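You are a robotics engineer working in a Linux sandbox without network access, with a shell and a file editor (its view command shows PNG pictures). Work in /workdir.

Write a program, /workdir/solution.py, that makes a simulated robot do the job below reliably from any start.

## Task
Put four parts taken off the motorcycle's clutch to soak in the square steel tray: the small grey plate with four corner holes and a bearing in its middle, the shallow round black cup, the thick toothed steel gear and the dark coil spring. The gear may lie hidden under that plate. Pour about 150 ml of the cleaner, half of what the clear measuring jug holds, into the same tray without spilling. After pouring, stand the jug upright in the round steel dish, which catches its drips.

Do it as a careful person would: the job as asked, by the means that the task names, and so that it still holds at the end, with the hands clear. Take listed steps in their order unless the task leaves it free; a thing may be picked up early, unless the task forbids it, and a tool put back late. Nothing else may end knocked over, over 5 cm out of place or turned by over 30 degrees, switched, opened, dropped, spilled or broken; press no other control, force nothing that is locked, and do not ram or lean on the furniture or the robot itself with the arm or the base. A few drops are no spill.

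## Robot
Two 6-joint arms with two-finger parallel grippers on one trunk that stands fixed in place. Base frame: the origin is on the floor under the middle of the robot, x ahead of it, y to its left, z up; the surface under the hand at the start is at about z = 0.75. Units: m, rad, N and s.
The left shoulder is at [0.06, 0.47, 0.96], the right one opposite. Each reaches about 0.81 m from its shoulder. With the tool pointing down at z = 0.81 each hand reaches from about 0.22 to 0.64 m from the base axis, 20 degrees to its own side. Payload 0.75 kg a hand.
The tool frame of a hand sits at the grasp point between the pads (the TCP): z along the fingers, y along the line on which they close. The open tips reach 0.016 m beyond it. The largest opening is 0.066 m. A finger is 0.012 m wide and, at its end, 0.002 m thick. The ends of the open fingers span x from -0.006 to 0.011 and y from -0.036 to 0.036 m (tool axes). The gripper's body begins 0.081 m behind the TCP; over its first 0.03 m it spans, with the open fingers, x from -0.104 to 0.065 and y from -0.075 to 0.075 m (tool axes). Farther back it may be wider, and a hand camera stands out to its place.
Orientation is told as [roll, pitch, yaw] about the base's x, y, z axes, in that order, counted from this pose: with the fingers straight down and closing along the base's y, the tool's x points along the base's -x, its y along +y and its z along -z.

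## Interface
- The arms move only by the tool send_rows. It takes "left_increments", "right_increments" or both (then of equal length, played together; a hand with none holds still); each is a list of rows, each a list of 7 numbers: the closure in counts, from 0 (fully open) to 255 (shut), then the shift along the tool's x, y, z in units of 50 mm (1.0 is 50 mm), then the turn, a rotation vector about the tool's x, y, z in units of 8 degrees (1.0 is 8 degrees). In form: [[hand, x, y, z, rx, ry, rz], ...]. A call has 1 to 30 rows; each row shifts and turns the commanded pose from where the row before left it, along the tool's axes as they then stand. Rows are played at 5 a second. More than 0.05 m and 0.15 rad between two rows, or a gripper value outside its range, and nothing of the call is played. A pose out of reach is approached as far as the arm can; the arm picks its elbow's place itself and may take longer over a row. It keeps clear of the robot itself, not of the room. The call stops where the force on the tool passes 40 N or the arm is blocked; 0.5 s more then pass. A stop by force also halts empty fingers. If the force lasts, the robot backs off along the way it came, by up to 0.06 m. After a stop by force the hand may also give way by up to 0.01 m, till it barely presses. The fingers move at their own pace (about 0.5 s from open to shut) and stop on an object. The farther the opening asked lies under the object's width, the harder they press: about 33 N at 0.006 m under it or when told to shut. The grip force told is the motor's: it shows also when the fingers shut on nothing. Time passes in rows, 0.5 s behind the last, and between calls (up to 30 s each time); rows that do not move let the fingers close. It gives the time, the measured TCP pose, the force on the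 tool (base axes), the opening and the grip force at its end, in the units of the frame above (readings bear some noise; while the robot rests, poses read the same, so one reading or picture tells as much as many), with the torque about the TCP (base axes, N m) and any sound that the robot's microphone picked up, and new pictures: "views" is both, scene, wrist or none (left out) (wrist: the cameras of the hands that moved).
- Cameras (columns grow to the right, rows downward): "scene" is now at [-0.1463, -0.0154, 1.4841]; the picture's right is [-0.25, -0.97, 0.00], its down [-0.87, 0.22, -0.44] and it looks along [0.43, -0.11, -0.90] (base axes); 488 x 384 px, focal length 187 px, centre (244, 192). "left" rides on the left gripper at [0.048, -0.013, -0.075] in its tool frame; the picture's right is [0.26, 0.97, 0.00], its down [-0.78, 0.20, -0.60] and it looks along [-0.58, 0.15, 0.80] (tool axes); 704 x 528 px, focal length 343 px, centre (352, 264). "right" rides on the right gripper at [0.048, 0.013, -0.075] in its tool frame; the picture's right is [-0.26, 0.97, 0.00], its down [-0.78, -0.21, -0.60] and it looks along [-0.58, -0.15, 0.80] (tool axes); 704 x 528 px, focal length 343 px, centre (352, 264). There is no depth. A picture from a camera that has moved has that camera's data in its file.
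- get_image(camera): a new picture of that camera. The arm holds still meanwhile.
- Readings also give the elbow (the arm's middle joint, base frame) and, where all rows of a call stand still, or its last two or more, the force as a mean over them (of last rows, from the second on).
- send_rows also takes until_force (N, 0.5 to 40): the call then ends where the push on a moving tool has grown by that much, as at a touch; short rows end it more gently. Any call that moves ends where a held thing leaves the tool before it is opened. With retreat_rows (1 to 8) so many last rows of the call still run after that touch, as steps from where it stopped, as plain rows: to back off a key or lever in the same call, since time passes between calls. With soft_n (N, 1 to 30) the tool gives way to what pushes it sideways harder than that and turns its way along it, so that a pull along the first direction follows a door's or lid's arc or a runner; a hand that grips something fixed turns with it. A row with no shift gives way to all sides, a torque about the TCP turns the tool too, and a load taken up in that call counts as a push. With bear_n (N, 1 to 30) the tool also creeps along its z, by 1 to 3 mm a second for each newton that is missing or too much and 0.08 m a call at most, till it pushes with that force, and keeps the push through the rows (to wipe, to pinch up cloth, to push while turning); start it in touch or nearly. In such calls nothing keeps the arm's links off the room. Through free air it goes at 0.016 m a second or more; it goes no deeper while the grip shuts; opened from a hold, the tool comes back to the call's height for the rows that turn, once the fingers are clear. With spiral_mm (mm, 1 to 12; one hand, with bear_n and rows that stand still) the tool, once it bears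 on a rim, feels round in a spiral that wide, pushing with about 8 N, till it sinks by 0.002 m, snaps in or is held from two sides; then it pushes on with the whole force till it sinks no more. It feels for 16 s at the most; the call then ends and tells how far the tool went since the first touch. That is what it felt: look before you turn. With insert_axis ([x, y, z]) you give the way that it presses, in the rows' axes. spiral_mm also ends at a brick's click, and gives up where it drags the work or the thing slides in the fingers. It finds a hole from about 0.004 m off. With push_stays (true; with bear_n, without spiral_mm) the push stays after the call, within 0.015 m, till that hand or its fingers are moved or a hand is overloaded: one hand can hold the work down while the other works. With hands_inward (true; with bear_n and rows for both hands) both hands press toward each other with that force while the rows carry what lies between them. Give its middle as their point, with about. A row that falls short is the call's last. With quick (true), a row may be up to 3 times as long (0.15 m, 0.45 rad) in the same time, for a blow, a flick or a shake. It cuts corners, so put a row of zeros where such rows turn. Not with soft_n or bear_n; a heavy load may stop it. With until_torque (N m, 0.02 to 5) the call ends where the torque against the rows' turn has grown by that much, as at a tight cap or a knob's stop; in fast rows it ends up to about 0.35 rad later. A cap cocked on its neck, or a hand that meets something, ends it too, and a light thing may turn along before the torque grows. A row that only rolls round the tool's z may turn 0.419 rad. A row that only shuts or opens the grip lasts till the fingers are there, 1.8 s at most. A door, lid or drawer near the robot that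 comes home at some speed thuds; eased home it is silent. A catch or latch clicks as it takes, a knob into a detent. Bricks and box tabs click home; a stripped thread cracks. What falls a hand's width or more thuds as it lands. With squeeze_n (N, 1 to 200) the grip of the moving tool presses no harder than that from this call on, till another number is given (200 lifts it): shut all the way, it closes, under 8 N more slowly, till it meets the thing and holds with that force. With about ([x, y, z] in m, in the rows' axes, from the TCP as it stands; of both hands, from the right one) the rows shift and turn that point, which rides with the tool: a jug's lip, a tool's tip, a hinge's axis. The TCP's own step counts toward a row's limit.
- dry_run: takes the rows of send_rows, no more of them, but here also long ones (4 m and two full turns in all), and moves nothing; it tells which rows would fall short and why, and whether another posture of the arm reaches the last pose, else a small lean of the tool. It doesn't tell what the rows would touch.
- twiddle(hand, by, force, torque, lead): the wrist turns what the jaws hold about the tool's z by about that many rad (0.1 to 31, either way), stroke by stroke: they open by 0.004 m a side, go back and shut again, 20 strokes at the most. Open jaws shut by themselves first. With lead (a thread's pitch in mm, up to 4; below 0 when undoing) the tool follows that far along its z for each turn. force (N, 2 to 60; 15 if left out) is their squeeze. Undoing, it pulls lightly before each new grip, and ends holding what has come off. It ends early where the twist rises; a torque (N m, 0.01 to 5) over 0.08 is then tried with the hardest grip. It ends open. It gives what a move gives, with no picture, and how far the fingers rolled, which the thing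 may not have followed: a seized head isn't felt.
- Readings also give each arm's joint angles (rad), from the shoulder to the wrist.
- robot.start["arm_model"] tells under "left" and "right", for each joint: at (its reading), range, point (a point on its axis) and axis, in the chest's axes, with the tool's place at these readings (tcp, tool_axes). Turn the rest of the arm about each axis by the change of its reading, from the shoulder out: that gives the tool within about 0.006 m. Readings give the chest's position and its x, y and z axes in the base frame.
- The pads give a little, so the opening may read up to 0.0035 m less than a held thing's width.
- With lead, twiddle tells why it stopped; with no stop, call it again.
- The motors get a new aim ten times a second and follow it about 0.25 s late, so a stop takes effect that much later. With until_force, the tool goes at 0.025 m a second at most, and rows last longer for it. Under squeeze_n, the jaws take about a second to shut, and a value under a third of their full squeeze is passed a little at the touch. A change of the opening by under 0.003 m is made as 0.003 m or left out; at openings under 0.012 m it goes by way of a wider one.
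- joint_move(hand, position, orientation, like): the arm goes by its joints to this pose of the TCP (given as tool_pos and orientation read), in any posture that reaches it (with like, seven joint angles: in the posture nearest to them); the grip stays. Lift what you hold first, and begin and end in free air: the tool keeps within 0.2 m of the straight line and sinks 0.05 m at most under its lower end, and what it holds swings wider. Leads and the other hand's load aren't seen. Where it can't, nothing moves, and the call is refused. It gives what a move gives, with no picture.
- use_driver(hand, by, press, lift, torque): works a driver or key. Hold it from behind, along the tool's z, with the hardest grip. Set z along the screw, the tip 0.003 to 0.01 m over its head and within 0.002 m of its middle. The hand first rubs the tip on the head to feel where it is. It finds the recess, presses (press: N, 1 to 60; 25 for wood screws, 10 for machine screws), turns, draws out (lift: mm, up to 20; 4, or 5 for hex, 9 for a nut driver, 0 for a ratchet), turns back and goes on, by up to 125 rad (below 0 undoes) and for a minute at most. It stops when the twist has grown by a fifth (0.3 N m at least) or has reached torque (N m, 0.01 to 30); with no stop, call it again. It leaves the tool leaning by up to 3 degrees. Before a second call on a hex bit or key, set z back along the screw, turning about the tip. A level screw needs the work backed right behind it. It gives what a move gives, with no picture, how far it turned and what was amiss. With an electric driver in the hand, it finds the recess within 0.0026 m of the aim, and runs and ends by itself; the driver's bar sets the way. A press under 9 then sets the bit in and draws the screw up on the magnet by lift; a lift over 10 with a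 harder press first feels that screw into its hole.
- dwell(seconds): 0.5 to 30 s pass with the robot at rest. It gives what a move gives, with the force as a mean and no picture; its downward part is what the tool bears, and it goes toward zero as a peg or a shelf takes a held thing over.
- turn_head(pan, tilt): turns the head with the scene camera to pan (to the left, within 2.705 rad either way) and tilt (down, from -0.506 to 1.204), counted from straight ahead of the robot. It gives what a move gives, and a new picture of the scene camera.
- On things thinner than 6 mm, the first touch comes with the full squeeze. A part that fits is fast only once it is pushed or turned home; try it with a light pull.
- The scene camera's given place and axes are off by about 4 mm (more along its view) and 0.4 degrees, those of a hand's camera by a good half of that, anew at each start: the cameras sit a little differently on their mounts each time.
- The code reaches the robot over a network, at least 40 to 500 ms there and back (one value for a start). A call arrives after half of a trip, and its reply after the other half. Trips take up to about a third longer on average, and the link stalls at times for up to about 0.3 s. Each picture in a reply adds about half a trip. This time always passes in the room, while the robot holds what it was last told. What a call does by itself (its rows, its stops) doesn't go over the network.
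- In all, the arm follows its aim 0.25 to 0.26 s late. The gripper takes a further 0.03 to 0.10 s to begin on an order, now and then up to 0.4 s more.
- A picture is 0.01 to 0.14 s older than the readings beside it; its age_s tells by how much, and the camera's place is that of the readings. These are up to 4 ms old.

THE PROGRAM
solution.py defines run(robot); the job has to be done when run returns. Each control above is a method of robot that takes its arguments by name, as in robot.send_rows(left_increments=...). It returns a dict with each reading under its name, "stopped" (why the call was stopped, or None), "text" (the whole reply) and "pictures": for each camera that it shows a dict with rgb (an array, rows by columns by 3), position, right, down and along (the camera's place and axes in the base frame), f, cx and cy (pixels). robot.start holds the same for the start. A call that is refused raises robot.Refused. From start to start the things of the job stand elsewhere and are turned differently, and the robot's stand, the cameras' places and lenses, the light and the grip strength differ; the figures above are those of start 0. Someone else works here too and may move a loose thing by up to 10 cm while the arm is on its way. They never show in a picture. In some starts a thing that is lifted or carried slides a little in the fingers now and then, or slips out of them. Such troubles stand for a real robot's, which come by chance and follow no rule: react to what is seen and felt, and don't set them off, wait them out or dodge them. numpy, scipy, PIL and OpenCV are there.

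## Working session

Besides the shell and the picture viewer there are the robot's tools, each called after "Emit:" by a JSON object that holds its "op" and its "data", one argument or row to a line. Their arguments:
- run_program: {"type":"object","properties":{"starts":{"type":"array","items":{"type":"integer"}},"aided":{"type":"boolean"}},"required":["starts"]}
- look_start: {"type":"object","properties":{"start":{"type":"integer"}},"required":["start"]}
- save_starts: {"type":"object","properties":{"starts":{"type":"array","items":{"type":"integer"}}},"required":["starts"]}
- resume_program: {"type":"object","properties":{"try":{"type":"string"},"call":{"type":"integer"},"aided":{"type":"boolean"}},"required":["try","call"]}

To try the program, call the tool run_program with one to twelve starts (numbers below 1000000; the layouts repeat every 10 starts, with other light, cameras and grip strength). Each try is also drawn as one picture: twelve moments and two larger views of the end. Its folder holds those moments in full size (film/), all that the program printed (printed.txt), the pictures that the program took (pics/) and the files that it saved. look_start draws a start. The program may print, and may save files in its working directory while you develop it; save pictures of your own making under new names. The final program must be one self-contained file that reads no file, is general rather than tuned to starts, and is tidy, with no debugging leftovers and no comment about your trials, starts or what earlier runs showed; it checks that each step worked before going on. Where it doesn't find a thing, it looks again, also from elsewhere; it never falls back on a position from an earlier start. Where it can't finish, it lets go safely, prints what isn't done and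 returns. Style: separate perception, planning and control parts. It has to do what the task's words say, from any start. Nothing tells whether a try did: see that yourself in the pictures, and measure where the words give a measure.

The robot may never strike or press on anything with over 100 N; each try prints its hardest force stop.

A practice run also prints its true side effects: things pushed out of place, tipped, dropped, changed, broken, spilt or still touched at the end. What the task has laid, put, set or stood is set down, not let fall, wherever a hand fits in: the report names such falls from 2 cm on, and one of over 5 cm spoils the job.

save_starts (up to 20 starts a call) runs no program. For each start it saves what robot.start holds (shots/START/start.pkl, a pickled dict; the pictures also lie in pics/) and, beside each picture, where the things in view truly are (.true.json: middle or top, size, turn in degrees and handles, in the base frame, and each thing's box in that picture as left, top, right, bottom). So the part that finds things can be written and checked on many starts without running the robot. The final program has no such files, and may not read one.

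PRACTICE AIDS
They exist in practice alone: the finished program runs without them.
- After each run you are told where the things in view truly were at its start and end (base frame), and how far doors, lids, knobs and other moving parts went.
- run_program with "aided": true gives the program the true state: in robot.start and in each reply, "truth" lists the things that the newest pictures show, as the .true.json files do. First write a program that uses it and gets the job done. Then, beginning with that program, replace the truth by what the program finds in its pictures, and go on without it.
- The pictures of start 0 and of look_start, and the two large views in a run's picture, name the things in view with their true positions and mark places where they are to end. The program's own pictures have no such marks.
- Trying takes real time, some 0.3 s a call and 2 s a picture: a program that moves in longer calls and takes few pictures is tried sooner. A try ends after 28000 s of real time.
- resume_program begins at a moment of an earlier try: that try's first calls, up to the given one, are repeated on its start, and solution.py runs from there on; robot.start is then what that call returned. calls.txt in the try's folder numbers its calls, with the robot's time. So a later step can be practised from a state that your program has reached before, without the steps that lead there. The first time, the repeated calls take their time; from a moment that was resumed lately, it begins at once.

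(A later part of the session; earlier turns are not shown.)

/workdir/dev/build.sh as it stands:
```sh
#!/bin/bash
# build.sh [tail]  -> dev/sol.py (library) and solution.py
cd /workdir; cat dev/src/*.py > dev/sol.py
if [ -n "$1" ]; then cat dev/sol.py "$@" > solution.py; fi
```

```bash
cd /workdir; cat dev/src/30_find.py
```

```text
# ======================================================================================
# Perception: finding things by their edges
# ======================================================================================

def gradients(image):
    return cv2.Sobel(image, -1, 1, 0, scale=0.125), cv2.Sobel(image, -1, 0, 1, scale=0.125)


def edge_field(grey, faintest=0.004):
    """For each pixel the direction of its edge, as a vector at twice the angle of length up to 1."""
    across, down = gradients(cv2.GaussianBlur(grey, (0, 0), 0.7))
    energy = across ** 2 + down ** 2
    scale = energy + 0.6 * cv2.GaussianBlur(energy, (0, 0), 3) + faintest ** 2
    return np.dstack([down ** 2 - across ** 2, -2 * across * down]) / scale[..., None]


def doubled(directions):
    x, y = np.moveaxis(unit(directions), -1, 0)
    return np.stack([x * x - y * y, 2 * x * y], -1)


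def edges_at(view, blur, pixels):
    """A view's edge field, spread by so many pixels, with the mask as its third channel."""
    if blur not in view.cache:
        field = cv2.GaussianBlur(edge_field(view.grey) * view.free[..., None], (0, 0), blur)
        view.cache[blur] = (10000 * np.dstack([field, view.free])).astype(np.int16)
    return sample(view.cache[blur], pixels) / 10000


def curve(points):
    """Rows of place and direction along a closed line."""
    return np.c_[points, unit(np.roll(points, -1, 0) - np.roll(points, 1, 0))]


def circle(radius, z, count=48, centre=(0, 0)):
    return curve(np.reshape(radius, (-1, 1)) * along(np.arange(count) * 2 * np.pi / count) + at_height(centre, z))


def segment(start, end, count):
    return np.c_[np.linspace(start, end, count), np.tile(unit(np.subtract(end, start)), (count, 1))]


def rounded_square(half, corner, z, count):
    straight = half - corner
    side = segment((half, -straight, z), (half, straight, z), count // 4)
    bend = circle(corner, z, 16, (straight, straight))[1:4]
    return np.concatenate([turned(np.r_[side, bend], quarter * np.pi / 2) for quarter in range(4)])


def turned(outline, heading):
    return (outline.reshape(-1, 3) @ turn(2, heading).T).reshape(-1, 6)


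def pose_fit(views, outline, poses, blur):
    """How well an outline lies on the views' edges at each of several poses, from about 0 to 1."""
    places, directions = poses.carry(outline[:, :3]), outline[:, 3:] @ transposed(poses.axes)
    total, weight = 0.0, 0.1
    for view in views:
        pixels = view.project(places)
        edges = edges_at(view, blur, pixels)
        nearness = min(1.5, (0.3 / norm(places.mean((0, 1)) - view.pose.point)) ** 2)
        total += nearness * (edges[..., :2] * doubled(view.project(places + 5e-4 * directions) - pixels)).sum(-1).mean(-1)
        weight += nearness * edges[..., 2].mean(-1)
    return total / weight


def polish(fit, pose, spread, blurs=(3, 3, 2, 2, 1, 1, 1, 1), pivot=(0, 0, 0)):
    """The pose nearby that fits best, and its fit. The spread covers shifts, then turns about a point of the thing."""
    draw = np.random.default_rng(0).standard_normal
    centre = pose.point + pose.axes @ pivot

    def moved(changes):
        spin = rotation(changes[:, 3:])
        return Pose(centre + changes[:, :3] + spin @ (pose.point - centre), spin @ pose.axes)

    best, spread = np.zeros(6), np.array(spread, float)
    for blur in blurs:
        changes = best + spread * draw((40 * np.count_nonzero(spread), 6))
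        changes[0] = best
        elite = changes[np.argsort(-fit(moved(changes), blur))[:len(changes) // 12]]
        best, spread = elite.mean(0), 0.65 * elite.std(0) + 0.3 * spread
    return moved(best[None])[0], fit(moved(best[None]), blurs[-1])[0]


def plane_field(views, grid, z, field_of):
    """A field, such as the edges, on the plane at height z, as far as the views agree on it."""
    total, weights = 0, 0
    for view in views:
        image, weight = grid.lay_out(view, view.grey, z)
        weight = cv2.erode(weight, np.ones((5, 5), np.uint8))[..., None]
        total, weights = total + field_of(image) * weight, weights + weight
    return total / (weights + 0.3)


def correlate(field, kernel):
    return sum(cv2.filter2D(field[..., i], -1, kernel[..., i].astype(np.float32), borderType=cv2.BORDER_CONSTANT)
               for i in range(field.shape[-1]))


def best_cells(scores, border, count, apart):
    """Row, column and layer of the highest separate peaks in a stack of maps, away from the border."""
    top = np.max(scores, 0)
    cells = np.argwhere((top >= cv2.dilate(top, np.ones((apart, apart), np.uint8)))[border:-border, border:-border]) + border
    return [(i, j, np.argmax([score[i, j] for score in scores])) for i, j in cells[np.argsort(-top[tuple(cells.T)])[:count]]]


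def around(point, reach):
    return point[0] - reach, point[0] + reach, point[1] - reach, point[1] + reach


def widened(area, margin):
    return np.add(area, [-margin, margin, -margin, margin])


def outline_guesses(views, outline, area, foot, headings):
    """Poses in an area at which the level lines of an outline show best."""
    half = int(norm(outline[:, :2]).max() / 0.002) + 1
    grid = Grid(widened(area, half * 0.002), 0.001)
    fields = {z: cv2.GaussianBlur(plane_field(views, grid, foot + z, edge_field), (0, 0), 1.2)[::2, ::2]
              for z in set(outline[:, 2])}
    scores = []
    for heading in headings:
        score = 0
        for z, field in fields.items():
            line = turned(outline[outline[:, 2] == z], heading)
            kernel = np.zeros((2 * half + 1, 2 * half + 1, 2))
            np.add.at(kernel, tuple(np.round(line[:, :2].T / 0.002).astype(int) + half), doubled(line[:, [4, 3]]))
            score += correlate(field, kernel)
        scores.append(score)
    return [standing([grid.x[2 * i], grid.y[2 * j], foot], headings[k]) for i, j, k in best_cells(scores, half, 4, 9)]


def stripe_field(grey):
    """For each pixel the direction of the stripes about it, at twice the angle, and how busy it is, up to 1."""
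    across, down = gradients(np.log(cv2.GaussianBlur(grey, (0, 0), 0.6) + 0.05))
    field = np.dstack([down ** 2 - across ** 2, -2 * across * down, across ** 2 + down ** 2])
    field = cv2.GaussianBlur(field, (0, 0), 1.2)
    return field / (field[..., 2:] + 0.05 ** 2)


def spring_template(heading):
    """A busy patch with cross stripes inside and two long flanks, on calm ground; in cells of 1 mm."""
    cells = np.stack(np.meshgrid(*[np.arange(-32, 33)] * 2, indexing='ij'), -1)
    length, side = np.moveaxis(np.abs(cells @ turn(2, heading)[:2, :2]), -1, 0)
    body, core, flanks, ground = [zone / zone.sum() for zone in (
        (length < 17.5) & (side < 9.5), (length < 17.5) & (side < 5), (length < 16) & (side > 7) & (side < 10.5),
        (length < 28) & (side < 20) & ((length > 21) | (side > 13)))]
    stripes = core - flanks / 2
    return np.dstack([stripes * np.cos(2 * heading), -stripes * np.sin(2 * heading), body - ground]) / 2


def coil_rhythm(views, pose):
    """How much more the brightness along a pose's x beats at the spring's pitch than at other ones."""
    x, y = np.meshgrid(np.linspace(-0.016, 0.016, 65), np.linspace(-0.004, 0.004, 5))
    points = pose.carry(np.stack([x, y, np.full_like(x, 0.013)], -1))
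    total, weight = 0.0, 0.1
    for view in views:
        pixels = view.project(points)
        steps = np.diff(np.log(sample(view.grey, pixels) + 0.05), axis=1)
        own, finer, coarser = [np.abs((steps * np.exp(2j * np.pi * x[:, 1:] / pitch)).mean(1)).mean()
                               for pitch in (0.0055, 0.004, 0.007)]
        share = sample(view.free, pixels).min() * min(1.5, (0.3 / norm(pose.point - view.pose.point)) ** 3)
        total, weight = total + share * (own - (finer + coarser) / 2), weight + share
    return total / weight


def spring_sightings(views, area, foot):
    """Poses in an area that look like the lying spring, each with its fit."""
    grid = Grid(widened(area, 0.032), 0.001)
    field = plane_field(views, grid, foot + 0.01, stripe_field)
    headings = np.arange(30) * np.pi / 30
    scores = [correlate(field, spring_template(heading)) for heading in headings]
    found = [(standing([grid.x[i], grid.y[j], foot], headings[k]), scores[k][i, j]) for i, j, k in best_cells(scores, 32, 5, 25)]
    return [(pose, score + 6 * coil_rhythm(views, pose)) for pose, score in found]


def jug_rim():
    angle = wrap(np.arange(96) * 2 * np.pi / 96)
    return circle(0.0588 + 0.0113 * np.exp(-(np.abs(angle) / 0.36) ** 1.8), 0.1455, 96)


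@dataclass(frozen=True)
class Appearance:
    """The edges of a thing in its own frame, the headings that differ, and the fit that counts as seeing it."""
    outline: np.ndarray
    headings: np.ndarray
    least_fit: float


PLATE_HOLES = [circle(radius, 0.006, 12, (x, y)) for x in (-0.018, 0.018) for y in (-0.018, 0.018)
               for radius in (0.003, 0.0062)]
APPEARANCE = {
    'tray': Appearance(rounded_square(0.0835, 0.014, 0.0392, 120), np.radians(np.arange(0, 90, 2.5)), 0.36),
    'dish': Appearance(circle(0.0765, 0.0315, 120), np.zeros(1), 0.3),
    'jug': Appearance(jug_rim(), np.radians(np.arange(0, 360, 10)), 0.24),
    'plate': Appearance(np.concatenate([rounded_square(0.0265, 0.009, 0.006, 48), *PLATE_HOLES, circle(0.0155, 0.012, 32),
                                        circle(0.0097, 0.012, 24)]), np.radians(np.arange(0, 90, 6)), 0.24),
    'cup': Appearance(np.concatenate([circle(0.0272, 0.015, 64), circle(0.0243, 0.015, 48), circle(0.011, 0.012, 24)]),
                      np.zeros(1), 0.26),
    'gear': Appearance(np.concatenate([circle(0.0257, 0.015, 64), circle(0.022, 0.015, 64)]), np.zeros(1), 0.26),
    'spring': Appearance(None, None, 0.55),
}
LOOKALIKES = {'cup': 'gear', 'gear': 'cup'}


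def refit(name, views, pose, slack=0.003):
    """The pose of a standing thing close to a guess, and its fit."""
    if name == 'spring':
        return max(spring_sightings(views, around(pose.point, 3 * slack), pose.point[2]), key=fit_of, default=(pose, 0.0))
    look = APPEARANCE[name]
    spread = [slack, slack, 0.002 if len(views) > 1 else 0, 0, 0, 0.06 if len(look.headings) > 1 else 0]
    return polish(lambda poses, blur: pose_fit(views, look.outline, poses, blur), pose, spread)


def sightings(name, views, area, feet, share):
    """The poses in an area at which a thing shows with a share of its least fit, best first, each with its fit."""
    look = APPEARANCE[name]
    if name == 'spring':
        found = spring_sightings(views, area, feet[0])
    else:
        found = [refit(name, views, guess, 0.002) for foot in feet
                 for guess in outline_guesses(views, look.outline, area, foot, look.headings)]
    found = [(pose, fit) for pose, fit in found if fit > share * look.least_fit]
    if name in LOOKALIKES:
        found = [(pose, fit) for pose, fit in found if fit > fit_of(refit(LOOKALIKES[name], views, pose))]
    return sorted(found, key=fit_of, reverse=True)


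def fit_of(sighting):
    return sighting[1]


def clutter_map(views, pose):
    """A function that tells for points about a part how much seems to lie there, from 0 to 1."""
    grid = Grid(around(pose.point, 0.07), 0.001)
    busy = plane_field(views, grid, pose.point[2] + 0.007, stripe_field)[..., 2].copy()
    return lambda points: sample(busy, (points[..., 1::-1] - [grid.y[0], grid.x[0]]) / grid.step)


# ======================================================================================
# Perception: the jug in the hand, and its contents
# ======================================================================================

JUG_RADIUS, JUG_FLARE = 0.0475, 0.0655          # inside, at the foot, and its growth with height
JUG_FLOOR = 0.004                               # where the liquid's edge would show with nothing in it
HANDLE_TOP = np.array([-0.079, 0.0, 0.132])     # where the handle's upper arm begins to bend down
HANDLE_BEND = np.array([-0.079, 0.0, 0.115])    # the centre of that bend
ASKEW = 0.2                                     # the tilt from which the level cannot be read
JUG_OUTLINE = np.concatenate([jug_rim(), circle(0.048, 0.002, 48)])


def refit_jug(views, pose):
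    """The pose of the jug about a guess, and its fit. A jug that is not there may have swung round its handle's bend."""
    def fit(poses, blur):
        return pose_fit(views, JUG_OUTLINE, poses, blur)

    def refined(swing, doubt):
        guess = pose @ Pose(HANDLE_BEND - turn(1, swing) @ HANDLE_BEND, turn(1, swing))
        rough, _ = polish(fit, guess, doubt * np.array([0.004, 0.004, 0.003, 0.07, 0.07, 0.08]), (6, 6, 4, 4, 3, 3, 2), HANDLE_TOP)
        return polish(fit, rough, [0.002, 0.002, 0.001, 0.02, 0.02, 0.03], (2, 2, 1, 1, 1, 1), pivot=(0, 0, 0.14))

    found = [refined(0.0, 1.0)]
    if fit_of(found[0]) < 0.26:
        found += [refined(swing, 1.7) for swing in np.arange(-0.4, 1.3, 0.2)]
    return max(found, key=fit_of)


def level_profiles(view, jug, levels):
    """How clearly the liquid's edge shows at each level: by brightness on the near wall, by tint on the far one."""
    towards_eye = bearing(jug.inverse().carry(view.pose.point[None])[0])
    rgb = view.rgb.astype(np.float32) / 255
    tint = (rgb[..., 1] - rgb[..., 0]) / (rgb.mean(-1) + 0.05)
    profiles = []
    for image, side, step in ((np.log(view.grey), 0, 0.05), (tint, np.pi, 0.03)):
        outward = along(towards_eye + side + np.linspace(-0.9, 0.9, 60))
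        z = levels[:, None] - (JUG_RADIUS + JUG_FLARE * levels[:, None]) * (outward @ jug.axes[2]) / jug.axes[2, 2]
        pixels = view.project(jug.carry((JUG_RADIUS + JUG_FLARE * z[..., None]) * outward + z[..., None] * UP))
        strip = cv2.GaussianBlur(sample(image, pixels), (0, 0), 1.5, sigmaY=2.5)
        clear = cv2.erode(sample(view.free, pixels), np.ones((21, 7), np.uint8))
        profiles.append((np.tanh(-7 * np.gradient(strip, axis=0) / step) * clear).mean(1))
    return profiles


def jug_contents(views, jug):
    """The millilitres in a nearly upright jug, or None where the views do not agree on a level."""
    levels = np.arange(0.007, 0.07, 0.00025)
    from_the_side = [view for view in views if unit(view.pose.point - jug.point - 0.07 * UP)[2] < 0.73]
    if not from_the_side or jug.tilt() > ASKEW:
        return None
    near, far = np.mean([level_profiles(view, jug, levels) for view in from_the_side], 0)
    close = np.abs(levels[:, None] - levels) < 0.004
    i, j = np.unravel_index(np.argmax(np.where(close, near[:, None] + far, -1)), close.shape)
    if min(near[i], far[j]) < 0.15:
        return None
    depth = np.linspace(JUG_FLOOR, (levels[i] + levels[j]) / 2, 50)
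    return 1e6 * np.pi * np.mean((JUG_RADIUS + JUG_FLARE * depth) ** 2) * (depth[-1] - depth[0])
```

```bash
cd /workdir; cat dev/x11.py; cat dev/src/20_view.py
```

```text
# dev: falsify beliefs to exercise the recovery paths
_run=run
def run(robot):
    robot=Spy(robot);SPY.append(robot);instrument()
    once=set();mode=int(abs(robot.start['left_tool_pos'][0])*1e4)%2
    def first(k):
        if k in once: return False
        once.add(k);log('   FAKE',k);print('FAKE',k);return True
    def shift(job,name,d):
        job.world.put(name,job.world.things[name].shifted(np.array([*d,0.])))
    cp=Job.choose_pick
    def choose_pick(s,name,views):
        if name=='spring' and first('spring'): shift(s,name,(-.05,.03))
        if name=='cup' and first('cup'): shift(s,name,(-.06,-.05))
        return cp(s,name,views)
    Job.choose_pick=choose_pick
    pp=Job.place_part
    def place_part(s,arm):
        if arm.load.name=='gear' and first('tray/gear'): shift(s,'tray',(.05,.05))
        return pp(s,arm)
    Job.place_part=place_part
    tk=Job.take
    def take(s,arm,plan):
        if plan.load.by_handle and first('jug'):
            d=-.06*plan.tool.axes[:2,2];shift(s,'jug',d);plan=replace(plan,tool=plan.tool.shifted(np.array([*d,0.])))
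        return tk(s,arm,plan)
    Job.take=take
    po=Job.pour_portion
    def pour_portion(s,*a):
        if s.pouring_begun and first('tray/pour'): shift(s,'tray',(.0,.05))
        return po(s,*a)
    Job.pour_portion=pour_portion
    sj=Job.stand_jug
    def stand_jug(s):
        if first('dish'): shift(s,'dish',(-.03,-.06))
        if s.holder and first('put_back'): s.put_back()
        return sj(s)
    stand_jug.__name__='stand_jug'
    Job.stand_jug=stand_jug
    bj=Job.bring_jug
    lf=Job.lift
    def lift(s,arm,h):
        lf(s,arm,h)
        if 'put_back' in once and first('dish2'): shift(s,'dish',(-.03,-.06))
    Job.lift=lift
    try: _run(robot)
    except Exception: print(traceback.format_exc()[-700:])
    finally: dump(robot)
# ======================================================================================
# Perception: pictures and the calibration of the arms
# ======================================================================================

class Camera:
    """A hand camera, with the corrections that calibration finds for its mount and for its arm."""

    # How far off things may be: joint readings; shift and turn of the mount; shift and tilt of the base.
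    DOUBT = np.r_[np.radians([0.8, 0.4, 0.4, 2.5, 2.5, 2.5]), [0.0025] * 3, np.radians([0.25] * 3),
                  0.01, 0.003, 0.0007, np.radians([0.35] * 2)]

    def __init__(self, limb, start):
        picture = start['pictures'][limb.side]
        self.limb = limb
        self.focal = picture['f']
        self.centre = np.array([picture['cx'], picture['cy']]) - 0.5
        self.height, self.width = picture['rgb'].shape[:2]
        self.told_mount = read_tool(start, limb.side).inverse() @ self.told_pose(picture)
        self.free = self.free_of_fingers(FULL_OPENING)
        self.correct(np.zeros(len(self.DOUBT)))

    @staticmethod
    def told_pose(picture):
        axes = np.array([picture['right'], picture['down'], picture['along']]).T
        return Pose(np.array(picture['position']), Rotation.from_matrix(axes).as_matrix())

    def correct(self, correction):
        self.correction = correction
        self.mount = Pose(correction[6:9], rotation(correction[9:12])) @ self.told_mount
        self.limb.offsets = correction[:6]
        self.limb.base = Pose(SHOULDER[self.limb.side] + correction[12:15], rotation([*correction[15:], 0]))

    def pose(self, joints):
        return self.limb.tool(joints) @ self.mount

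    def pixels(self, local):
        """Pixels of points in the camera's frame; points behind it land far outside."""
        depth = local[..., 2:]
        return np.where(depth > 0.005, local[..., :2] / np.maximum(depth, 0.005) * self.focal + self.centre, -1e4)

    def rays(self, pixels):
        flat = (pixels - self.centre) / self.focal
        return np.concatenate([flat, np.ones_like(flat[..., :1])], -1)

    def free_of_fingers(self, opening):
        free = np.ones((self.height, self.width), np.uint8)
        for finger in finger_points(opening):
            local = self.told_mount.inverse().carry(finger)
            outline = cv2.convexHull(self.pixels(local[local[:, 2] > 0.006]).astype(np.int32))
            cv2.fillConvexPoly(free, outline, 0)
        return cv2.erode(free, np.ones((25, 25), np.uint8)).astype(np.float32)


def sample(image, pixels):
    """Bilinear values of an image at any array of pixels; zero outside."""
    flat = pixels.reshape(-1, 2).astype(np.float32)
    padded = np.pad(flat, ((0, -len(flat) % 1024), (0, 0))).reshape(-1, 1024, 2)
    values = cv2.remap(image, padded, None, cv2.INTER_LINEAR)
    return values.reshape(-1, *image.shape[2:])[:len(flat)].reshape(pixels.shape[:-1] + image.shape[2:])


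class View:
    """One picture of a hand camera, with what hides parts of it masked out."""

    def __init__(self, camera, picture, bend, opening, hiding):
        self.camera = camera
        self.rgb = picture['rgb']
        self.grey = np.sqrt(self.rgb.mean(-1, np.float32) / 255 + 0.002)
        self.joints = Limb(camera.limb.side).solve(camera.told_pose(picture) @ camera.told_mount.inverse(), bend)
        self.free = camera.free_of_fingers(opening)
        self.free[:3] = self.free[-3:] = self.free[:, :3] = self.free[:, -3:] = 0
        self.cache = {}
        self.locate()
        self._mask_spheres(*hiding)

    def locate(self):
        """Take the camera's pose from the calibration as it now stands."""
        self.pose = self.camera.pose(self.joints)

    def _mask_spheres(self, centres, radii):
        local = self.pose.inverse().carry(centres)
        for pixel, depth, radius in zip(self.camera.pixels(local), local[:, 2], radii):
            if depth > 0.04:
                size = int((radius + 0.005) * self.camera.focal / depth)
                cv2.circle(self.free, (int(pixel[0]), int(pixel[1])), size, 0, -1)

    def project(self, points):
        return self.camera.pixels((points - self.pose.point) @ self.pose.axes)


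class Grid:
    """A level raster over part of the work area, on which pictures are laid out as seen from above."""

    def __init__(self, area, step):
        self.step = step
        self.x, self.y = np.arange(area[0], area[1], step), np.arange(area[2], area[3], step)
        self.shape = len(self.x), len(self.y)

    def points(self, z):
        return np.stack(np.broadcast_arrays(self.x[:, None], self.y, z), -1)

    def lay_out(self, view, image, z):
        """The image on the plane at height z, and for each cell a weight that falls with distance."""
        points = self.points(z)
        pixels = view.project(points).astype(np.float32)
        eye = view.pose.point
        sharpness = np.clip(0.3 ** 2 * np.abs(eye[2] - z) / norm(points - eye) ** 3, 0, 1.5)
        weight = (cv2.remap(view.free, pixels, None, cv2.INTER_LINEAR) > 0.99) * sharpness
        return cv2.remap(image, pixels, None, cv2.INTER_LINEAR), weight.astype(np.float32)


def floor_features(view):
    """Marks on the floor: their places on a common raster, their pixels and their descriptors."""
    grid = Grid((0.15, 0.95, -0.65, 0.65), 0.001)
    image, weight = grid.lay_out(view, view.grey, FLOOR)
    usable = cv2.erode((weight > 0.12).astype(np.uint8), np.ones((9, 9), np.uint8))
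    marks, descriptors = cv2.SIFT_create(2500, contrastThreshold=0.008).detectAndCompute(
        np.clip(image * 255, 0, 255).astype(np.uint8), usable)
    cells = np.array([mark.pt for mark in marks]).reshape(-1, 2)
    places = np.c_[grid.x[0] + cells[:, 1] * grid.step, grid.y[0] + cells[:, 0] * grid.step, np.full(len(cells), FLOOR)]
    return cells, view.project(places), descriptors


def match_floor(first, second, slack):
    """Pixel pairs of the floor marks that two views share, no more than so many cells apart."""
    (cells_a, pixels_a, descriptors_a), (cells_b, pixels_b, descriptors_b) = first, second
    if min(len(cells_a), len(cells_b)) < 20:
        return None
    near = cKDTree(cells_a).sparse_distance_matrix(cKDTree(cells_b), slack, output_type='ndarray')
    allowed = np.zeros((len(cells_a), len(cells_b)), np.uint8)
    allowed[near['i'], near['j']] = 1
    found = cv2.BFMatcher().knnMatch(descriptors_a, descriptors_b, 2, mask=allowed)
    pairs = np.array([(two[0].queryIdx, two[0].trainIdx) for two in found
                      if len(two) == 2 and two[0].distance < min(0.75 * two[1].distance, 250)])
    if len(pairs) < 12:
        return None
    agree = cv2.findHomography(cells_a[pairs[:, 0]], cells_b[pairs[:, 1]], cv2.RANSAC, 1.5)[1]
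    if agree is None or agree.sum() < 12:
        return None
    pairs = pairs[agree.ravel() > 0][::1 + int(agree.sum()) // 100]
    return pixels_a[pairs[:, 0]], pixels_b[pairs[:, 1]]


def calibrate(cameras, views, slack):
    """Correct both arms so that all views agree on the floor's marks. Tells for each view how many agree."""
    features = [floor_features(view) for view in views]
    ends, rays = [], []
    for i, j in itertools.combinations(range(len(views)), 2):
        pair = match_floor(features[i], features[j], slack / 0.001)
        if pair is not None:
            ends += [(i, j)] * len(pair[0])
            rays.append(np.stack([views[i].camera.rays(pair[0]), views[j].camera.rays(pair[1])], 1))
    if not ends:
        return np.zeros(len(views))
    ends, rays = np.array(ends), np.concatenate(rays)

    def misfit(scaled):
        for camera, share in zip(cameras, scaled.reshape(len(cameras), -1)):
            camera.correct(share * Camera.DOUBT)
        for view in views:
            view.locate()
        eyes = np.array([view.pose.point for view in views])[ends]
        sight = apply(np.array([view.pose.axes for view in views])[ends], rays)
        depth = (FLOOR - eyes[..., 2]) / np.minimum(sight[..., 2], -0.05)
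        marks = eyes + sight * depth[..., None]
        return (marks[:, 0] - marks[:, 1])[:, :2] / depth.mean(1, keepdims=True) * cameras[0].focal

    scaled = np.concatenate([camera.correction / Camera.DOUBT for camera in cameras])
    for tolerance in np.maximum(500 * slack * 0.55 ** np.arange(12), 0.7):
        error = misfit(scaled)
        slopes = np.stack([(misfit(scaled + step) - error).ravel() / 1e-3 for step in np.eye(len(scaled)) * 1e-3], 1)
        weighted = slopes.T * np.repeat(0.3 / (1 + (norm(error) / tolerance) ** 2) ** 2, 2)
        scaled = scaled - np.linalg.solve(weighted @ slopes + np.eye(len(scaled)), weighted @ error.ravel() + scaled)
    return np.bincount(ends[norm(misfit(scaled)) < 1].ravel(), minlength=len(views))
```

```bash
cd /workdir; cp -r dev/src dev/src_037; dev/build.sh dev/devlog.py dev/x11.py
```

```text
(no output)
```

Emit:
{"op": "run_program", "data": {
  "starts": [86,81,82,84],
  "aided": true
}}

```text
start 86: the program ran to its end; ended at 1922 s after 732 calls; force stops 0; side effects: none; picture: runs/038_start86/film.png
truly, at the start (base frame, m): clutch lifter plate middle [0.632, 0.066, 0.774], turned -112.0 degrees; steel soaking tray middle [0.328, 0.212, 0.77], turned 63.0 degrees; oil spinner cup middle [0.585, 0.044, 0.76], turned -90.0 degrees; primary drive gear middle [0.639, 0.079, 0.76], turned -90.0 degrees; used clutch spring middle [0.572, 0.2, 0.759], turned -90.0 degrees; measuring jug middle [0.389, -0.1, 0.822], turned -90.0 degrees; steel bolt dish middle [0.524, -0.3, 0.766], turned 17.0 degrees; wire brush middle [0.265, -0.27, 0.77], turned 88.0 degrees; blue plastic scraper middle [0.374, -0.244, 0.761], turned 85.0 degrees
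truly, at the end (base frame, m): clutch lifter plate middle [0.371, 0.226, 0.76], turned -47.0 degrees; steel soaking tray middle [0.328, 0.212, 0.77], turned 63.0 degrees; oil spinner cup middle [0.282, 0.2, 0.761], turned 121.0 degrees; measuring jug middle [0.52, -0.305, 0.826], turned -120.0 degrees; steel bolt dish middle [0.524, -0.3, 0.766], turned 17.0 degrees; blue plastic scraper middle [0.374, -0.244, 0.761], turned 85.0 degrees; wire brush middle [0.265, -0.27, 0.77], turned 88.0 degrees; oily grey rag middle [0.29, -0.55, 0.758], its own corners [[0.351, -0.473, 0.751], [0.386, -0.562, 0.751], [0.261, -0.656, 0.751], [0.201, -0.539, 0.749]], 72% lying open; low round stool middle [0.565, 0.553, 0.833], turned -90.0 degrees; new friction plate middle [0.515, -0.498, 0.76], turned -57.0 degrees; new friction plate middle [0.515, -0.497, 0.757], turned -68.0 degrees; new friction plate middle [0.515, -0.496, 0.754], turned -79.0 degrees; new friction plate middle [0.515, -0.495, 0.751], turned -90.0 degrees
soak plate: the fingers missed the plate
FAKE cup
soak cup: the cup has been moved
FAKE tray/gear
FAKE spring
soak spring: the spring has been moved
FAKE jug
pour : the jug has been moved
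FAKE tray/pour
pour : the tray has been moved
FAKE dish
FAKE put_back
FAKE dish2
Done.

start 81: the program ran to its end; ended at 1716 s after 824 calls; force stops 0; side effects: none; picture: runs/038_start81/film.png
truly, at the start (base frame, m): clutch lifter plate middle [0.632, 0.116, 0.774], turned -112.0 degrees; steel soaking tray middle [0.365, 0.188, 0.77], turned 167.0 degrees; oil spinner cup middle [0.585, 0.094, 0.76], turned -90.0 degrees; primary drive gear middle [0.639, 0.129, 0.76], turned -90.0 degrees; used clutch spring middle [0.572, 0.25, 0.759], turned -90.0 degrees; measuring jug middle [0.389, -0.05, 0.822], turned -90.0 degrees; steel bolt dish middle [0.548, -0.2, 0.766], turned -83.0 degrees; wire brush middle [0.265, -0.22, 0.77], turned 88.0 degrees; blue plastic scraper middle [0.374, -0.194, 0.761], turned 85.0 degrees
truly, at the end (base frame, m): clutch lifter plate middle [0.406, 0.216, 0.76], turned -69.0 degrees; steel soaking tray middle [0.365, 0.188, 0.77], turned 167.0 degrees; oil spinner cup middle [0.335, 0.151, 0.761], turned 159.0 degrees; primary drive gear middle [0.401, 0.151, 0.761], turned -92.0 degrees; measuring jug middle [0.549, -0.205, 0.826], turned -91.0 degrees; steel bolt dish middle [0.548, -0.2, 0.766], turned -83.0 degrees; blue plastic scraper middle [0.374, -0.194, 0.761], turned 85.0 degrees; oily grey rag middle [0.29, -0.5, 0.758], its own corners [[0.351, -0.423, 0.751], [0.385, -0.512, 0.751], [0.261, -0.606, 0.751], [0.201, -0.489, 0.749]], 72% lying open; wire brush middle [0.265, -0.22, 0.77], turned 88.0 degrees; new friction plate middle [0.515, -0.448, 0.76], turned -57.0 degrees; new friction plate middle [0.515, -0.447, 0.757], turned -68.0 degrees; new friction plate middle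 [0.515, -0.446, 0.754], turned -79.0 degrees; new friction plate middle [0.515, -0.445, 0.751], turned -90.0 degrees; low round stool middle [0.566, 0.603, 0.833], turned -90.0 degrees
soak plate: the plate has left the hand
FAKE cup
soak cup: the cup has been moved
FAKE tray/gear
FAKE spring
soak spring: the spring has been moved
FAKE jug
pour : the jug has been moved
FAKE tray/pour
pour : the tray has been moved
FAKE dish
FAKE put_back
FAKE dish2
Done.

start 82: the program ran to its end; ended at 1499 s after 717 calls; force stops 1, the hardest at 40 N; side effects: none; picture: runs/038_start82/film.png
truly, at the start (base frame, m): clutch lifter plate middle [0.582, 0.066, 0.774], turned -112.0 degrees; steel soaking tray middle [0.312, 0.25, 0.77], turned -4.0 degrees; oil spinner cup middle [0.535, 0.044, 0.76], turned -90.0 degrees; primary drive gear middle [0.589, 0.079, 0.76], turned -90.0 degrees; used clutch spring middle [0.522, 0.2, 0.759], turned -90.0 degrees; measuring jug middle [0.288, -0.021, 0.822], turned 101.0 degrees; steel bolt dish middle [0.513, -0.224, 0.766], turned 91.0 degrees; blue plastic scraper middle [0.324, -0.244, 0.761], turned 85.0 degrees; wire brush middle [0.215, -0.27, 0.77], turned 88.0 degrees; black side panel middle [0.603, 0.051, 0.762], turned -90.0 degrees; socket extension bar middle [0.594, 0.252, 0.763], turned -90.0 degrees; clutch flange bolt middle [0.617, 0.034, 0.757], turned 75.0 degrees; steel socket middle [0.631, 0.122, 0.764], turned -163.0 degrees; clutch flange bolt middle [0.633, 0.045, 0.757], turned 64.0 degrees; clutch flange bolt middle [0.636, 0.057, 0.757], turned 61.0 degrees; clutch flange bolt middle [0.636, 0.071, 0.758], turned 56.0 degrees
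truly, at the end (base frame, m): clutch lifter plate middle [0.279, 0.214, 0.76], turned 153.0 degrees; steel soaking tray middle [0.312, 0.25, 0.77], turned -4.0 degrees; oil spinner cup middle [0.353, 0.268, 0.761], turned -74.0 degrees; primary drive gear middle [0.271, 0.28, 0.761], turned -55.0 degrees; measuring jug middle [0.513, -0.235, 0.826], turned -90.0 degrees; steel bolt dish middle [0.513, -0.224, 0.766], turned 91.0 degrees; blue plastic scraper middle [0.324, -0.244, 0.761], turned 85.0 degrees; wire brush middle [0.215, -0.27, 0.77], turned 88.0 degrees; new friction plate middle [0.465, -0.498, 0.76], turned -57.0 degrees; low round stool middle [0.516, 0.553, 0.833], turned -90.0 degrees; new friction plate middle [0.465, -0.497, 0.757], turned -68.0 degrees; new friction plate middle [0.465, -0.496, 0.754], turned -79.0 degrees; new friction plate middle [0.465, -0.495, 0.751], turned -90.0 degrees; oily grey rag middle [0.24, -0.55, 0.758], its own corners [[0.301, -0.473, 0.751], [0.335, -0.562, 0.751], [0.211, -0.656, 0.751], [0.151, -0.539, 0.749]], 72% lying open
FAKE cup
soak cup: the cup has been moved
FAKE tray/gear
FAKE spring
soak spring: the spring has been moved
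FAKE jug
pour : the jug has been moved
FAKE tray/pour
pour : the tray has been moved
FAKE dish
FAKE put_back
stand_jug : stopped in row 14 (left hand): the force on the tool passed its limit at 40 N (the readings are from after the stop); the commanded pose is now the measured one
FAKE dish2
Done.

start 84: the program ran to its end; ended at 1232 s after 506 calls; force stops 0; side effects: none; picture: runs/038_start84/film.png
truly, at the start (base frame, m): clutch lifter plate middle [0.582, 0.016, 0.774], turned -112.0 degrees; steel soaking tray middle [0.305, 0.057, 0.77], turned -170.0 degrees; oil spinner cup middle [0.535, -0.006, 0.76], turned -90.0 degrees; primary drive gear middle [0.589, 0.029, 0.76], turned -90.0 degrees; used clutch spring middle [0.522, 0.15, 0.759], turned -90.0 degrees; measuring jug middle [0.339, -0.15, 0.822], turned -90.0 degrees; steel bolt dish middle [0.49, -0.22, 0.766], turned -90.0 degrees; wire brush middle [0.215, -0.32, 0.77], turned 88.0 degrees; blue plastic scraper middle [0.324, -0.294, 0.761], turned 85.0 degrees; socket extension bar middle [0.594, 0.203, 0.763], turned -90.0 degrees; black side panel middle [0.603, 0.001, 0.762], turned -90.0 degrees; steel socket middle [0.631, 0.072, 0.764], turned -163.0 degrees; clutch flange bolt middle [0.617, -0.016, 0.757], turned 75.0 degrees; clutch flange bolt middle [0.636, 0.021, 0.758], turned 56.0 degrees; clutch flange bolt middle [0.636, 0.007, 0.757], turned 61.0 degrees; clutch flange bolt middle [0.633, -0.005, 0.757], turned 64.0 degrees
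truly, at the end (base frame, m): clutch lifter plate middle [0.338, 0.091, 0.76], turned -33.0 degrees; steel soaking tray middle [0.305, 0.057, 0.77], turned -170.0 degrees; oil spinner cup middle [0.274, 0.03, 0.761], turned 134.0 degrees; primary drive gear middle [0.354, 0.027, 0.761], turned -86.0 degrees; measuring jug middle [0.491, -0.227, 0.826], turned -89.0 degrees; steel bolt dish middle [0.49, -0.22, 0.766], turned -90.0 degrees; blue plastic scraper middle [0.324, -0.294, 0.761], turned 85.0 degrees; low round stool middle [0.515, 0.503, 0.833], turned -90.0 degrees; wire brush middle [0.215, -0.32, 0.77], turned 88.0 degrees; new friction plate middle [0.465, -0.548, 0.76], turned -57.0 degrees; new friction plate middle [0.465, -0.547, 0.757], turned -68.0 degrees; new friction plate middle [0.465, -0.546, 0.754], turned -79.0 degrees; new friction plate middle [0.465, -0.545, 0.751], turned -90.0 degrees; oily grey rag middle [0.24, -0.6, 0.758], its own corners [[0.301, -0.523, 0.751], [0.336, -0.612, 0.751], [0.211, -0.706, 0.751], [0.151, -0.589, 0.749]], 72% lying open
FAKE cup
soak cup: the cup has been moved
FAKE tray/gear
FAKE spring
soak spring: the spring has been moved
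FAKE jug
pour : the jug has been moved
FAKE tray/pour
FAKE dish
FAKE put_back
stand_jug : no free way for the jug
FAKE dish2
Done.
```

```bash
cd /workdir; echo == 86; sed -n '1,45p' runs/038_start86/log.txt | cut -c1-150; echo == 82; grep -B14 -A14 "STOP" runs/038_start82/log.txt | cut -c1-150; echo == 84; grep -A14 "FAKE tray/pour" runs/038_start84/log.txt | cut -c1-150;  grep -A14 "FAKE put_back" runs/038_start84/log.txt | cut -c1-150; dev/pl runs/038*
```

```text
== 86
> 2 4s overview 0.000
   36 sightings tray V0+14 0.600 = [0.3261 0.2133 0.7496] y63 t0.0 f0.60  (3s)
   36 sightings dish V0+14 0.600 = [ 0.5232 -0.2971  0.7501] y0 t0.0 f0.47; [0.3297 0.2024 0.7566] y0 t0.0 f0.20  
   36 sightings jug V0+14 0.600 = [ 0.3881 -0.083   0.7493] y91 t0.0 f0.49  
   36 sightings plate V0+14 0.600 = [0.6299 0.0691 0.7674] y23 t0.0 f0.32; [0.6393 0.0701 0.7575] y25 t0.0 f0.21  (7s)
   36 sightings cup V0+14 0.600 = [0.5833 0.0464 0.7519] y0 t0.0 f0.38; [ 0.7003 -0.0295  0.7671] y0 t0.0 f0.19  (6s)
   36 sightings spring V0+14 0.600 = [0.57  0.203 0.75 ] y0 t0.0 f0.67  
> 36 92s soak plate
> 36 92s locate plate
   42 sightings plate V14+3 1.000 = [0.6298 0.0688 0.768 ] y23 t0.0 f0.47; [0.6331 0.0635 0.7595] y23 t0.0 f0.25  
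   42 sightings cup V14+3 1.000 = [0.5833 0.0469 0.7535] y0 t0.0 f0.33  
   42 plan_pick plate = Plan(0.06 [0.628 0.07  0.793] h-27 l0.70)  
   42 plan_place  = Plan(0.90 [0.273 0.197 0.779] h-161 l0.70)  
> 42 132s take left Plan(0.06 [0.628 0.07  0.793] h-27 l0.70)
   unmoved plate V17+1 f0.36 [ 0.2 -0.1  0. ]
   glide 48 left err [ 0.5 -0.9  1.4] [ 0.  -0.1 -0.2] w0.0510
   ~FREE clutch lifter plate @48-49 [0.632, 0.066, 0.774] -> [0.618, 0.07, 0.774] y -117.0 t 0 [[0.64, 0.07, 0.8], [0.34, -0.37, 1.11]]
   shut 49 left e [ 3.2 -1.5  3.4] w0.0000 F 25.8
   glide 51 left err [1.5 0.8 0.8] [ 0.4 -0.4 -0.2] w0.0510
> 52 163s soak plate
> 52 163s locate plate
   59 sightings plate V18+3 1.000 = [0.6162 0.0726 0.768 ] y18 t0.0 f0.49; [0.6198 0.0682 0.7592] y20 t0.0 f0.25  
   59 sightings cup V18+3 1.000 =   
   59 plan_pick plate = Plan(0.12 [0.615 0.074 0.793] h-52 l0.62)  
   59 plan_place  = Plan(1.00 [0.369 0.227 0.779] h19 l0.62)  
> 59 176s take left Plan(0.12 [0.615 0.074 0.793] h-52 l0.62)
   unmoved plate V21+1 f0.42 [-0.  -0.2  0. ]
   glide 66 left err [-0.  -0.9 -0.3] [-0.1 -0.2 -0.2] w0.0510
   shut 67 left e [-0.4 -0.6 -1.6] w0.0300 F 33.3
> 67 199s lift left 0.804
   ~seat plate 68 [ 8.  0. 15.] t 1 w0.0300
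   glide 68 left err [ 0.3  0.4 -4.3] [0.4 0.5 0.1] w0.0300
   72 plan_place  = Plan(1.00 [0.369 0.227 0.779] h19 l0.62)  
> 72 209s carry left Plan(0.93 )
   ~seat plate 74 [ 9. -3. 16.] t 1 w0.0300
> 74 220s watch tray left
   unmoved tray V22+1 f0.57 [ 0.4 -0.5  0. ]
   unmoved tray V22+1 f0.57 [ 0.4 -0.5  0. ]
> 78 231s set_down left [0.3694 0.227  0.7789] y-161 t144.5
   glide 79 left err [ 0.5 -0.4 -0. ] [-0.2  0.  -0.1] w0.0300
   glide 80 left err [-0.5  0.6 -1.3] [-0.1  0.   0.1] w0.0300
   glide 82 left err [ 1.1 -1.9  1.3] [-0.2 -0.   0.1] w0.0510
> 82 241s locate plate
   89 sightings plate V23+3 1.000 = [0.3692 0.2282 0.754 ] y-2 t0.0 f0.45  
> 89 253s soak cup
== 82
> 564 1197s return_jug left
> 565 1201s carry left Plan(0.05 [ 0.362 -0.068  0.926] h-109 l1.60)
> 566 1207s steady left
> 566 1207s gauge left
   573 refit_jug V179+3 [ 0.2937 -0.0393  0.8117] y170 t0.9 = [ 0.2975 -0.0267  0.8001] y170 t7.8 f0.24  
      true tilt 2 [0.299, -0.04, 0.861] model [ 0.2937 -0.0393  0.8117] y170 t0.9
   579 refit_jug V182+3 [ 0.2942 -0.0393  0.8118] y170 t1.0 = [ 0.2908 -0.0456  0.8227] y169 t7.0 f0.24  
      true tilt 2 [0.299, -0.04, 0.862] model [ 0.2942 -0.0393  0.8118] y170 t1.0
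   579 jug_contents V182+3 [ 0.2908 -0.0456  0.8227] y169 t7.0 = None  
   ~seat jug 581 [-60. -68.  -9.] t 8 w0.0075
   glide 581 left err [ 0.1 -0.2 -4.6] [0.2 0.9 0.5] w0.0075
> 581 1230s set_down left [ 0.3545 -0.0715  0.8521] y-19 t95.0
   glide 582 left err [ 7.7 -0.8 16.2] [-1.   1.8  1.3] w0.0075
   ~seat jug 583 [-64. -63. -10.] t 3 w0.0082
   STOP 587 stopped in row 14 (left hand): the force on the tool passed its limit at 40 N (the readings are from after the stop); the commanded pose i
> 587 1240s lift left 0.815
   ~seat jug 588 [-61. -66.  -8.] t 8 w0.0071
   glide 588 left err [-2.5  1.8  1.4] [ 1.8 -2.6 -0.8] w0.0071
   FAKE dish2
> 588 1242s steady left
> 588 1242s gauge left
   596 refit_jug V185+3 [ 0.2955 -0.0444  0.8182] y168 t1.8 = [ 0.2963 -0.0449  0.8185] y163 t6.2 f0.22  
      true tilt 8 [0.299, -0.042, 0.86] model [ 0.2955 -0.0444  0.8182] y168 t1.8
   603 refit_jug V188+3 [ 0.2962 -0.0447  0.8192] y168 t1.9 = [ 0.3094 -0.0262  0.7943] y169 t13.2 f0.24  
      true tilt 8 [0.299, -0.043, 0.861] model [ 0.2962 -0.0447  0.8192] y168 t1.9
   603 jug_contents V188+3 [ 0.3094 -0.0262  0.7943] y169 t13.2 = None  
> 603 1260s stand_jug 
> 603 1260s bring_jug dish
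> 604 1266s return_jug left
== 84
   FAKE tray/pour
> 385 937s pour_portion right 0.009 [ 0.3067 -0.0381  0.82  ] y90 t0.0 1.009 1.135
> 385 937s watch tray right
   unmoved tray V118+1 f0.31 [-5.9 -5.1  0. ]
   unmoved tray V118+1 f0.31 [-5.9 -5.1  0. ]
   glide 389 right err [-0.1  0.7  3.5] [-0.7 -0.1  0.1] w0.0085
   glide 390 right err [ 0.4 -1.1  0.1] [ 0.9 -0.3  0. ] w0.0085
   glide 391 right err [-0.1 -0.5  0.2] [ 0.1  0.2 -0.3] w0.0085
   tipped [ 0.3058 -0.1272  0.8658] y90 t64.7 true 65 [0.303, -0.068, 0.907] [0.797, 1.018]
   glide 394 right err [-0.5 -0.2  1.4] [ 0.1 -0.1 -0.2] w0.0084
> 394 970s measure right
> 394 970s gauge right 0
   401 refit_jug V119+3 [ 0.3063 -0.0373  0.822 ] y90 t0.6 = [ 0.306  -0.0376  0.822 ] y89 t0.3 f0.29  
      true tilt 0 [0.302, -0.052, 0.895] model [ 0.3063 -0.0373  0.822 ] y90 t0.6
   401 jug_contents V119+3 [ 0.306  -0.0376  0.822 ] y89 t0.3 = 188.256  
   FAKE put_back
> 430 1047s return_jug right
> 431 1053s carry right Plan(-inf )
> 431 1053s lift right 0.815
   glide 432 right err [0.  0.6 0.5] [ 0.5 -0.   0.3] w0.0083
   FAKE dish2
> 432 1055s steady right
> 432 1055s gauge right
   439 refit_jug V132+3 [ 0.3042 -0.0342  0.8173] y91 t1.0 = [ 0.3043 -0.0345  0.8173] y90 t0.9 f0.28  
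      true tilt 1 [0.302, -0.049, 0.89] model [ 0.3042 -0.0342  0.8173] y91 t1.0
   439 jug_contents V132+3 [ 0.3043 -0.0345  0.8173] y90 t0.9 = 152.032  
> 439 1066s stand_jug 
> 439 1066s bring_jug dish
> 440 1072s carry right Plan(0.94 [ 0.365 -0.372  0.948] h-68 l1.62)
> 442 1080s watch dish right
81: 307 315 296 302 295 P [t64.3] 223 209 208 slid:False P 225 TURN 209 209 211 198 207 208 P [t64.5] 213 196 200 slid:False P [t66.9] 208 194 195 slid:True P [t64.8] 203 191 192 slid:False P [t67.3] 182 172 172 slid:False P [t68.4] 165 156 157 TURN 156 172 160 159 149 
82: 297 TURN 292 303 298 296 279 297 P [t65.2] 200 201 slid:False P 203 206 195 198 P [t64.9] 174 173 slid:False P [t66.6] 151 None None None None TURN None None TURN 154 173 154 150 
84: 315 298 None 293 295 P [t64.7] 213 209 slid:True P [t64.7] 188 187 slid:False P [t67.3] 152 155 TURN 152 149 149 
86: 303 296 294 294 293 P [t64.7] 206 203 slid:False P 206 TURN 204 214 207 203 204 P [t64.7] 198 193 slid:False P [t67.7] 155 158 slid:False P [t68.3] 144 144 TURN 147 143 149 149 137 
```

```bash
cd /workdir; grep -E "refit_jug|true tilt|~seat jug" runs/038_start82/log.txt | cut -c1-135 | sed -n '20,75p'
```

```text
   423 refit_jug V124+3 [0.4113 0.2197 0.8193] y157 t2.0 = [0.4115 0.2207 0.8192] y157 t2.7 f0.29  
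      true tilt 2 [0.415, 0.214, 0.891] model [0.4113 0.2197 0.8193] y157 t2.0
   437 refit_jug V129+3 [0.4144 0.217  0.8131] y159 t1.9 = [0.4153 0.2199 0.8136] y158 t3.0 f0.26  
      true tilt 2 [0.416, 0.214, 0.886] model [0.4144 0.217  0.8131] y159 t1.9
   466 refit_jug V140+3 [0.4186 0.2225 0.8162] y157 t3.4 = [0.4169 0.2224 0.8164] y156 t2.9 f0.31  
      true tilt 2 [0.417, 0.218, 0.889] model [0.4186 0.2225 0.8162] y157 t3.4
   479 refit_jug V144+3 [0.412  0.2129 0.8203] y160 t0.2 = [0.411  0.2141 0.8215] y159 t0.7 f0.23  
      true tilt 1 [0.416, 0.212, 0.893] model [0.412  0.2129 0.8203] y160 t0.2
   485 refit_jug V147+3 [0.4119 0.2129 0.8204] y160 t0.2 = [0.4114 0.2153 0.821 ] y162 t0.7 f0.27  
      true tilt 1 [0.416, 0.212, 0.893] model [0.4119 0.2129 0.8204] y160 t0.2
   491 refit_jug V150+3 [0.4114 0.2151 0.8212] y162 t0.7 = [0.4086 0.215  0.821 ] y161 t1.7 f0.25  
      true tilt 1 [0.416, 0.212, 0.893] model [0.4114 0.2151 0.8212] y162 t0.7
   ~seat jug 495 [-61. -65.  -8.] t 29 w0.0078
   ~seat jug 496 [-59. -60.  -8.] t 59 w0.0078
   ~seat jug 499 [-62. -64.  -7.] t 34 w0.0078
   ~seat jug 500 [-62. -70.  -8.] t 1 w0.0078
   508 refit_jug V154+3 [0.4114 0.2145 0.8211] y160 t0.1 = [0.4143 0.214  0.8219] y159 t2.0 f0.26  
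      true tilt 1 [0.416, 0.21, 0.894] model [0.4114 0.2145 0.8211] y160 t0.1
   514 refit_jug V157+3 [0.4148 0.2137 0.822 ] y159 t2.0 = [0.4151 0.2144 0.8219] y159 t2.2 f0.27  
      true tilt 1 [0.417, 0.21, 0.894] model [0.4148 0.2137 0.822 ] y159 t2.0
   ~seat jug 518 [-61. -65.  -8.] t 31 w0.0078
   ~seat jug 519 [-57. -60.  -8.] t 60 w0.0078
   ~seat jug 522 [-61. -64.  -8.] t 34 w0.0075
   ~seat jug 523 [-62. -70.  -7.] t 1 w0.0078
   530 refit_jug V161+3 [0.4117 0.2137 0.8184] y160 t0.5 = [0.4143 0.2133 0.8199] y159 t1.8 f0.24  
      true tilt 1 [0.417, 0.209, 0.892] model [0.4117 0.2137 0.8184] y160 t0.5
   537 refit_jug V164+3 [0.4122 0.2136 0.8187] y160 t0.3 = [0.4154 0.2145 0.819 ] y157 t2.1 f0.27  
      true tilt 1 [0.417, 0.21, 0.891] model [0.4122 0.2136 0.8187] y160 t0.3
   544 refit_jug V167+3 [0.4151 0.2147 0.8187] y157 t2.0 = [0.421  0.2269 0.8302] y154 t2.7 f0.26  
      true tilt 1 [0.417, 0.21, 0.891] model [0.4151 0.2147 0.8187] y157 t2.0
   550 refit_jug V170+3 [0.4209 0.2271 0.8301] y154 t2.7 = [0.4131 0.2076 0.8455] y163 t3.2 f0.29  
      true tilt 1 [0.417, 0.21, 0.891] model [0.4209 0.2271 0.8301] y154 t2.7
   557 refit_jug V173+3 [0.4135 0.2076 0.8454] y163 t3.0 = [0.415  0.2125 0.8411] y163 t0.5 f0.30  
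      true tilt 1 [0.417, 0.21, 0.892] model [0.4135 0.2076 0.8454] y163 t3.0
   564 refit_jug V176+3 [0.4151 0.2121 0.8414] y163 t0.5 = [0.4128 0.2118 0.8429] y165 t1.2 f0.35  
      true tilt 1 [0.417, 0.21, 0.892] model [0.4151 0.2121 0.8414] y163 t0.5
   573 refit_jug V179+3 [ 0.2937 -0.0393  0.8117] y170 t0.9 = [ 0.2975 -0.0267  0.8001] y170 t7.8 f0.24  
      true tilt 2 [0.299, -0.04, 0.861] model [ 0.2937 -0.0393  0.8117] y170 t0.9
   579 refit_jug V182+3 [ 0.2942 -0.0393  0.8118] y170 t1.0 = [ 0.2908 -0.0456  0.8227] y169 t7.0 f0.24  
      true tilt 2 [0.299, -0.04, 0.862] model [ 0.2942 -0.0393  0.8118] y170 t1.0
   ~seat jug 581 [-60. -68.  -9.] t 8 w0.0075
   ~seat jug 583 [-64. -63. -10.] t 3 w0.0082
   ~seat jug 588 [-61. -66.  -8.] t 8 w0.0071
   596 refit_jug V185+3 [ 0.2955 -0.0444  0.8182] y168 t1.8 = [ 0.2963 -0.0449  0.8185] y163 t6.2 f0.22  
      true tilt 8 [0.299, -0.042, 0.86] model [ 0.2955 -0.0444  0.8182] y168 t1.8
   603 refit_jug V188+3 [ 0.2962 -0.0447  0.8192] y168 t1.9 = [ 0.3094 -0.0262  0.7943] y169 t13.2 f0.24  
      true tilt 8 [0.299, -0.043, 0.861] model [ 0.2962 -0.0447  0.8192] y168 t1.9
   613 refit_jug V191+3 [ 0.2787 -0.0468  0.8095] y177 t3.4 = [ 0.2713 -0.0569  0.8066] y174 t3.6 f0.25  
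      true tilt 4 [0.277, -0.052, 0.879] model [ 0.2787 -0.0468  0.8095] y177 t3.4
   ~seat jug 670 [-55.  71.   1.] t 4 w0.0082
   679 refit_jug V209+3 [ 0.3191 -0.0417  0.8115] y-171 t4.8 = [ 0.318  -0.0392  0.8123] y-175 t3.9 f0.35  
      true tilt 4 [0.321, -0.03, 0.885] model [ 0.3191 -0.0417  0.8115] y-171 t4.8
   ~seat jug 681 [-55.  71.  -4.] t 3 w0.0082
   ~seat jug 682 [-53.  72.  -8.] t 2 w0.0082
   694 refit_jug V213+3 [ 0.5156 -0.2321  0.8077] y90 t1.2 = [ 0.5172 -0.235   0.8073] y86 t2.1 f0.40  
      true tilt 2 [0.513, -0.24, 0.879] model [ 0.5156 -0.2321  0.8077] y90 t1.2
```

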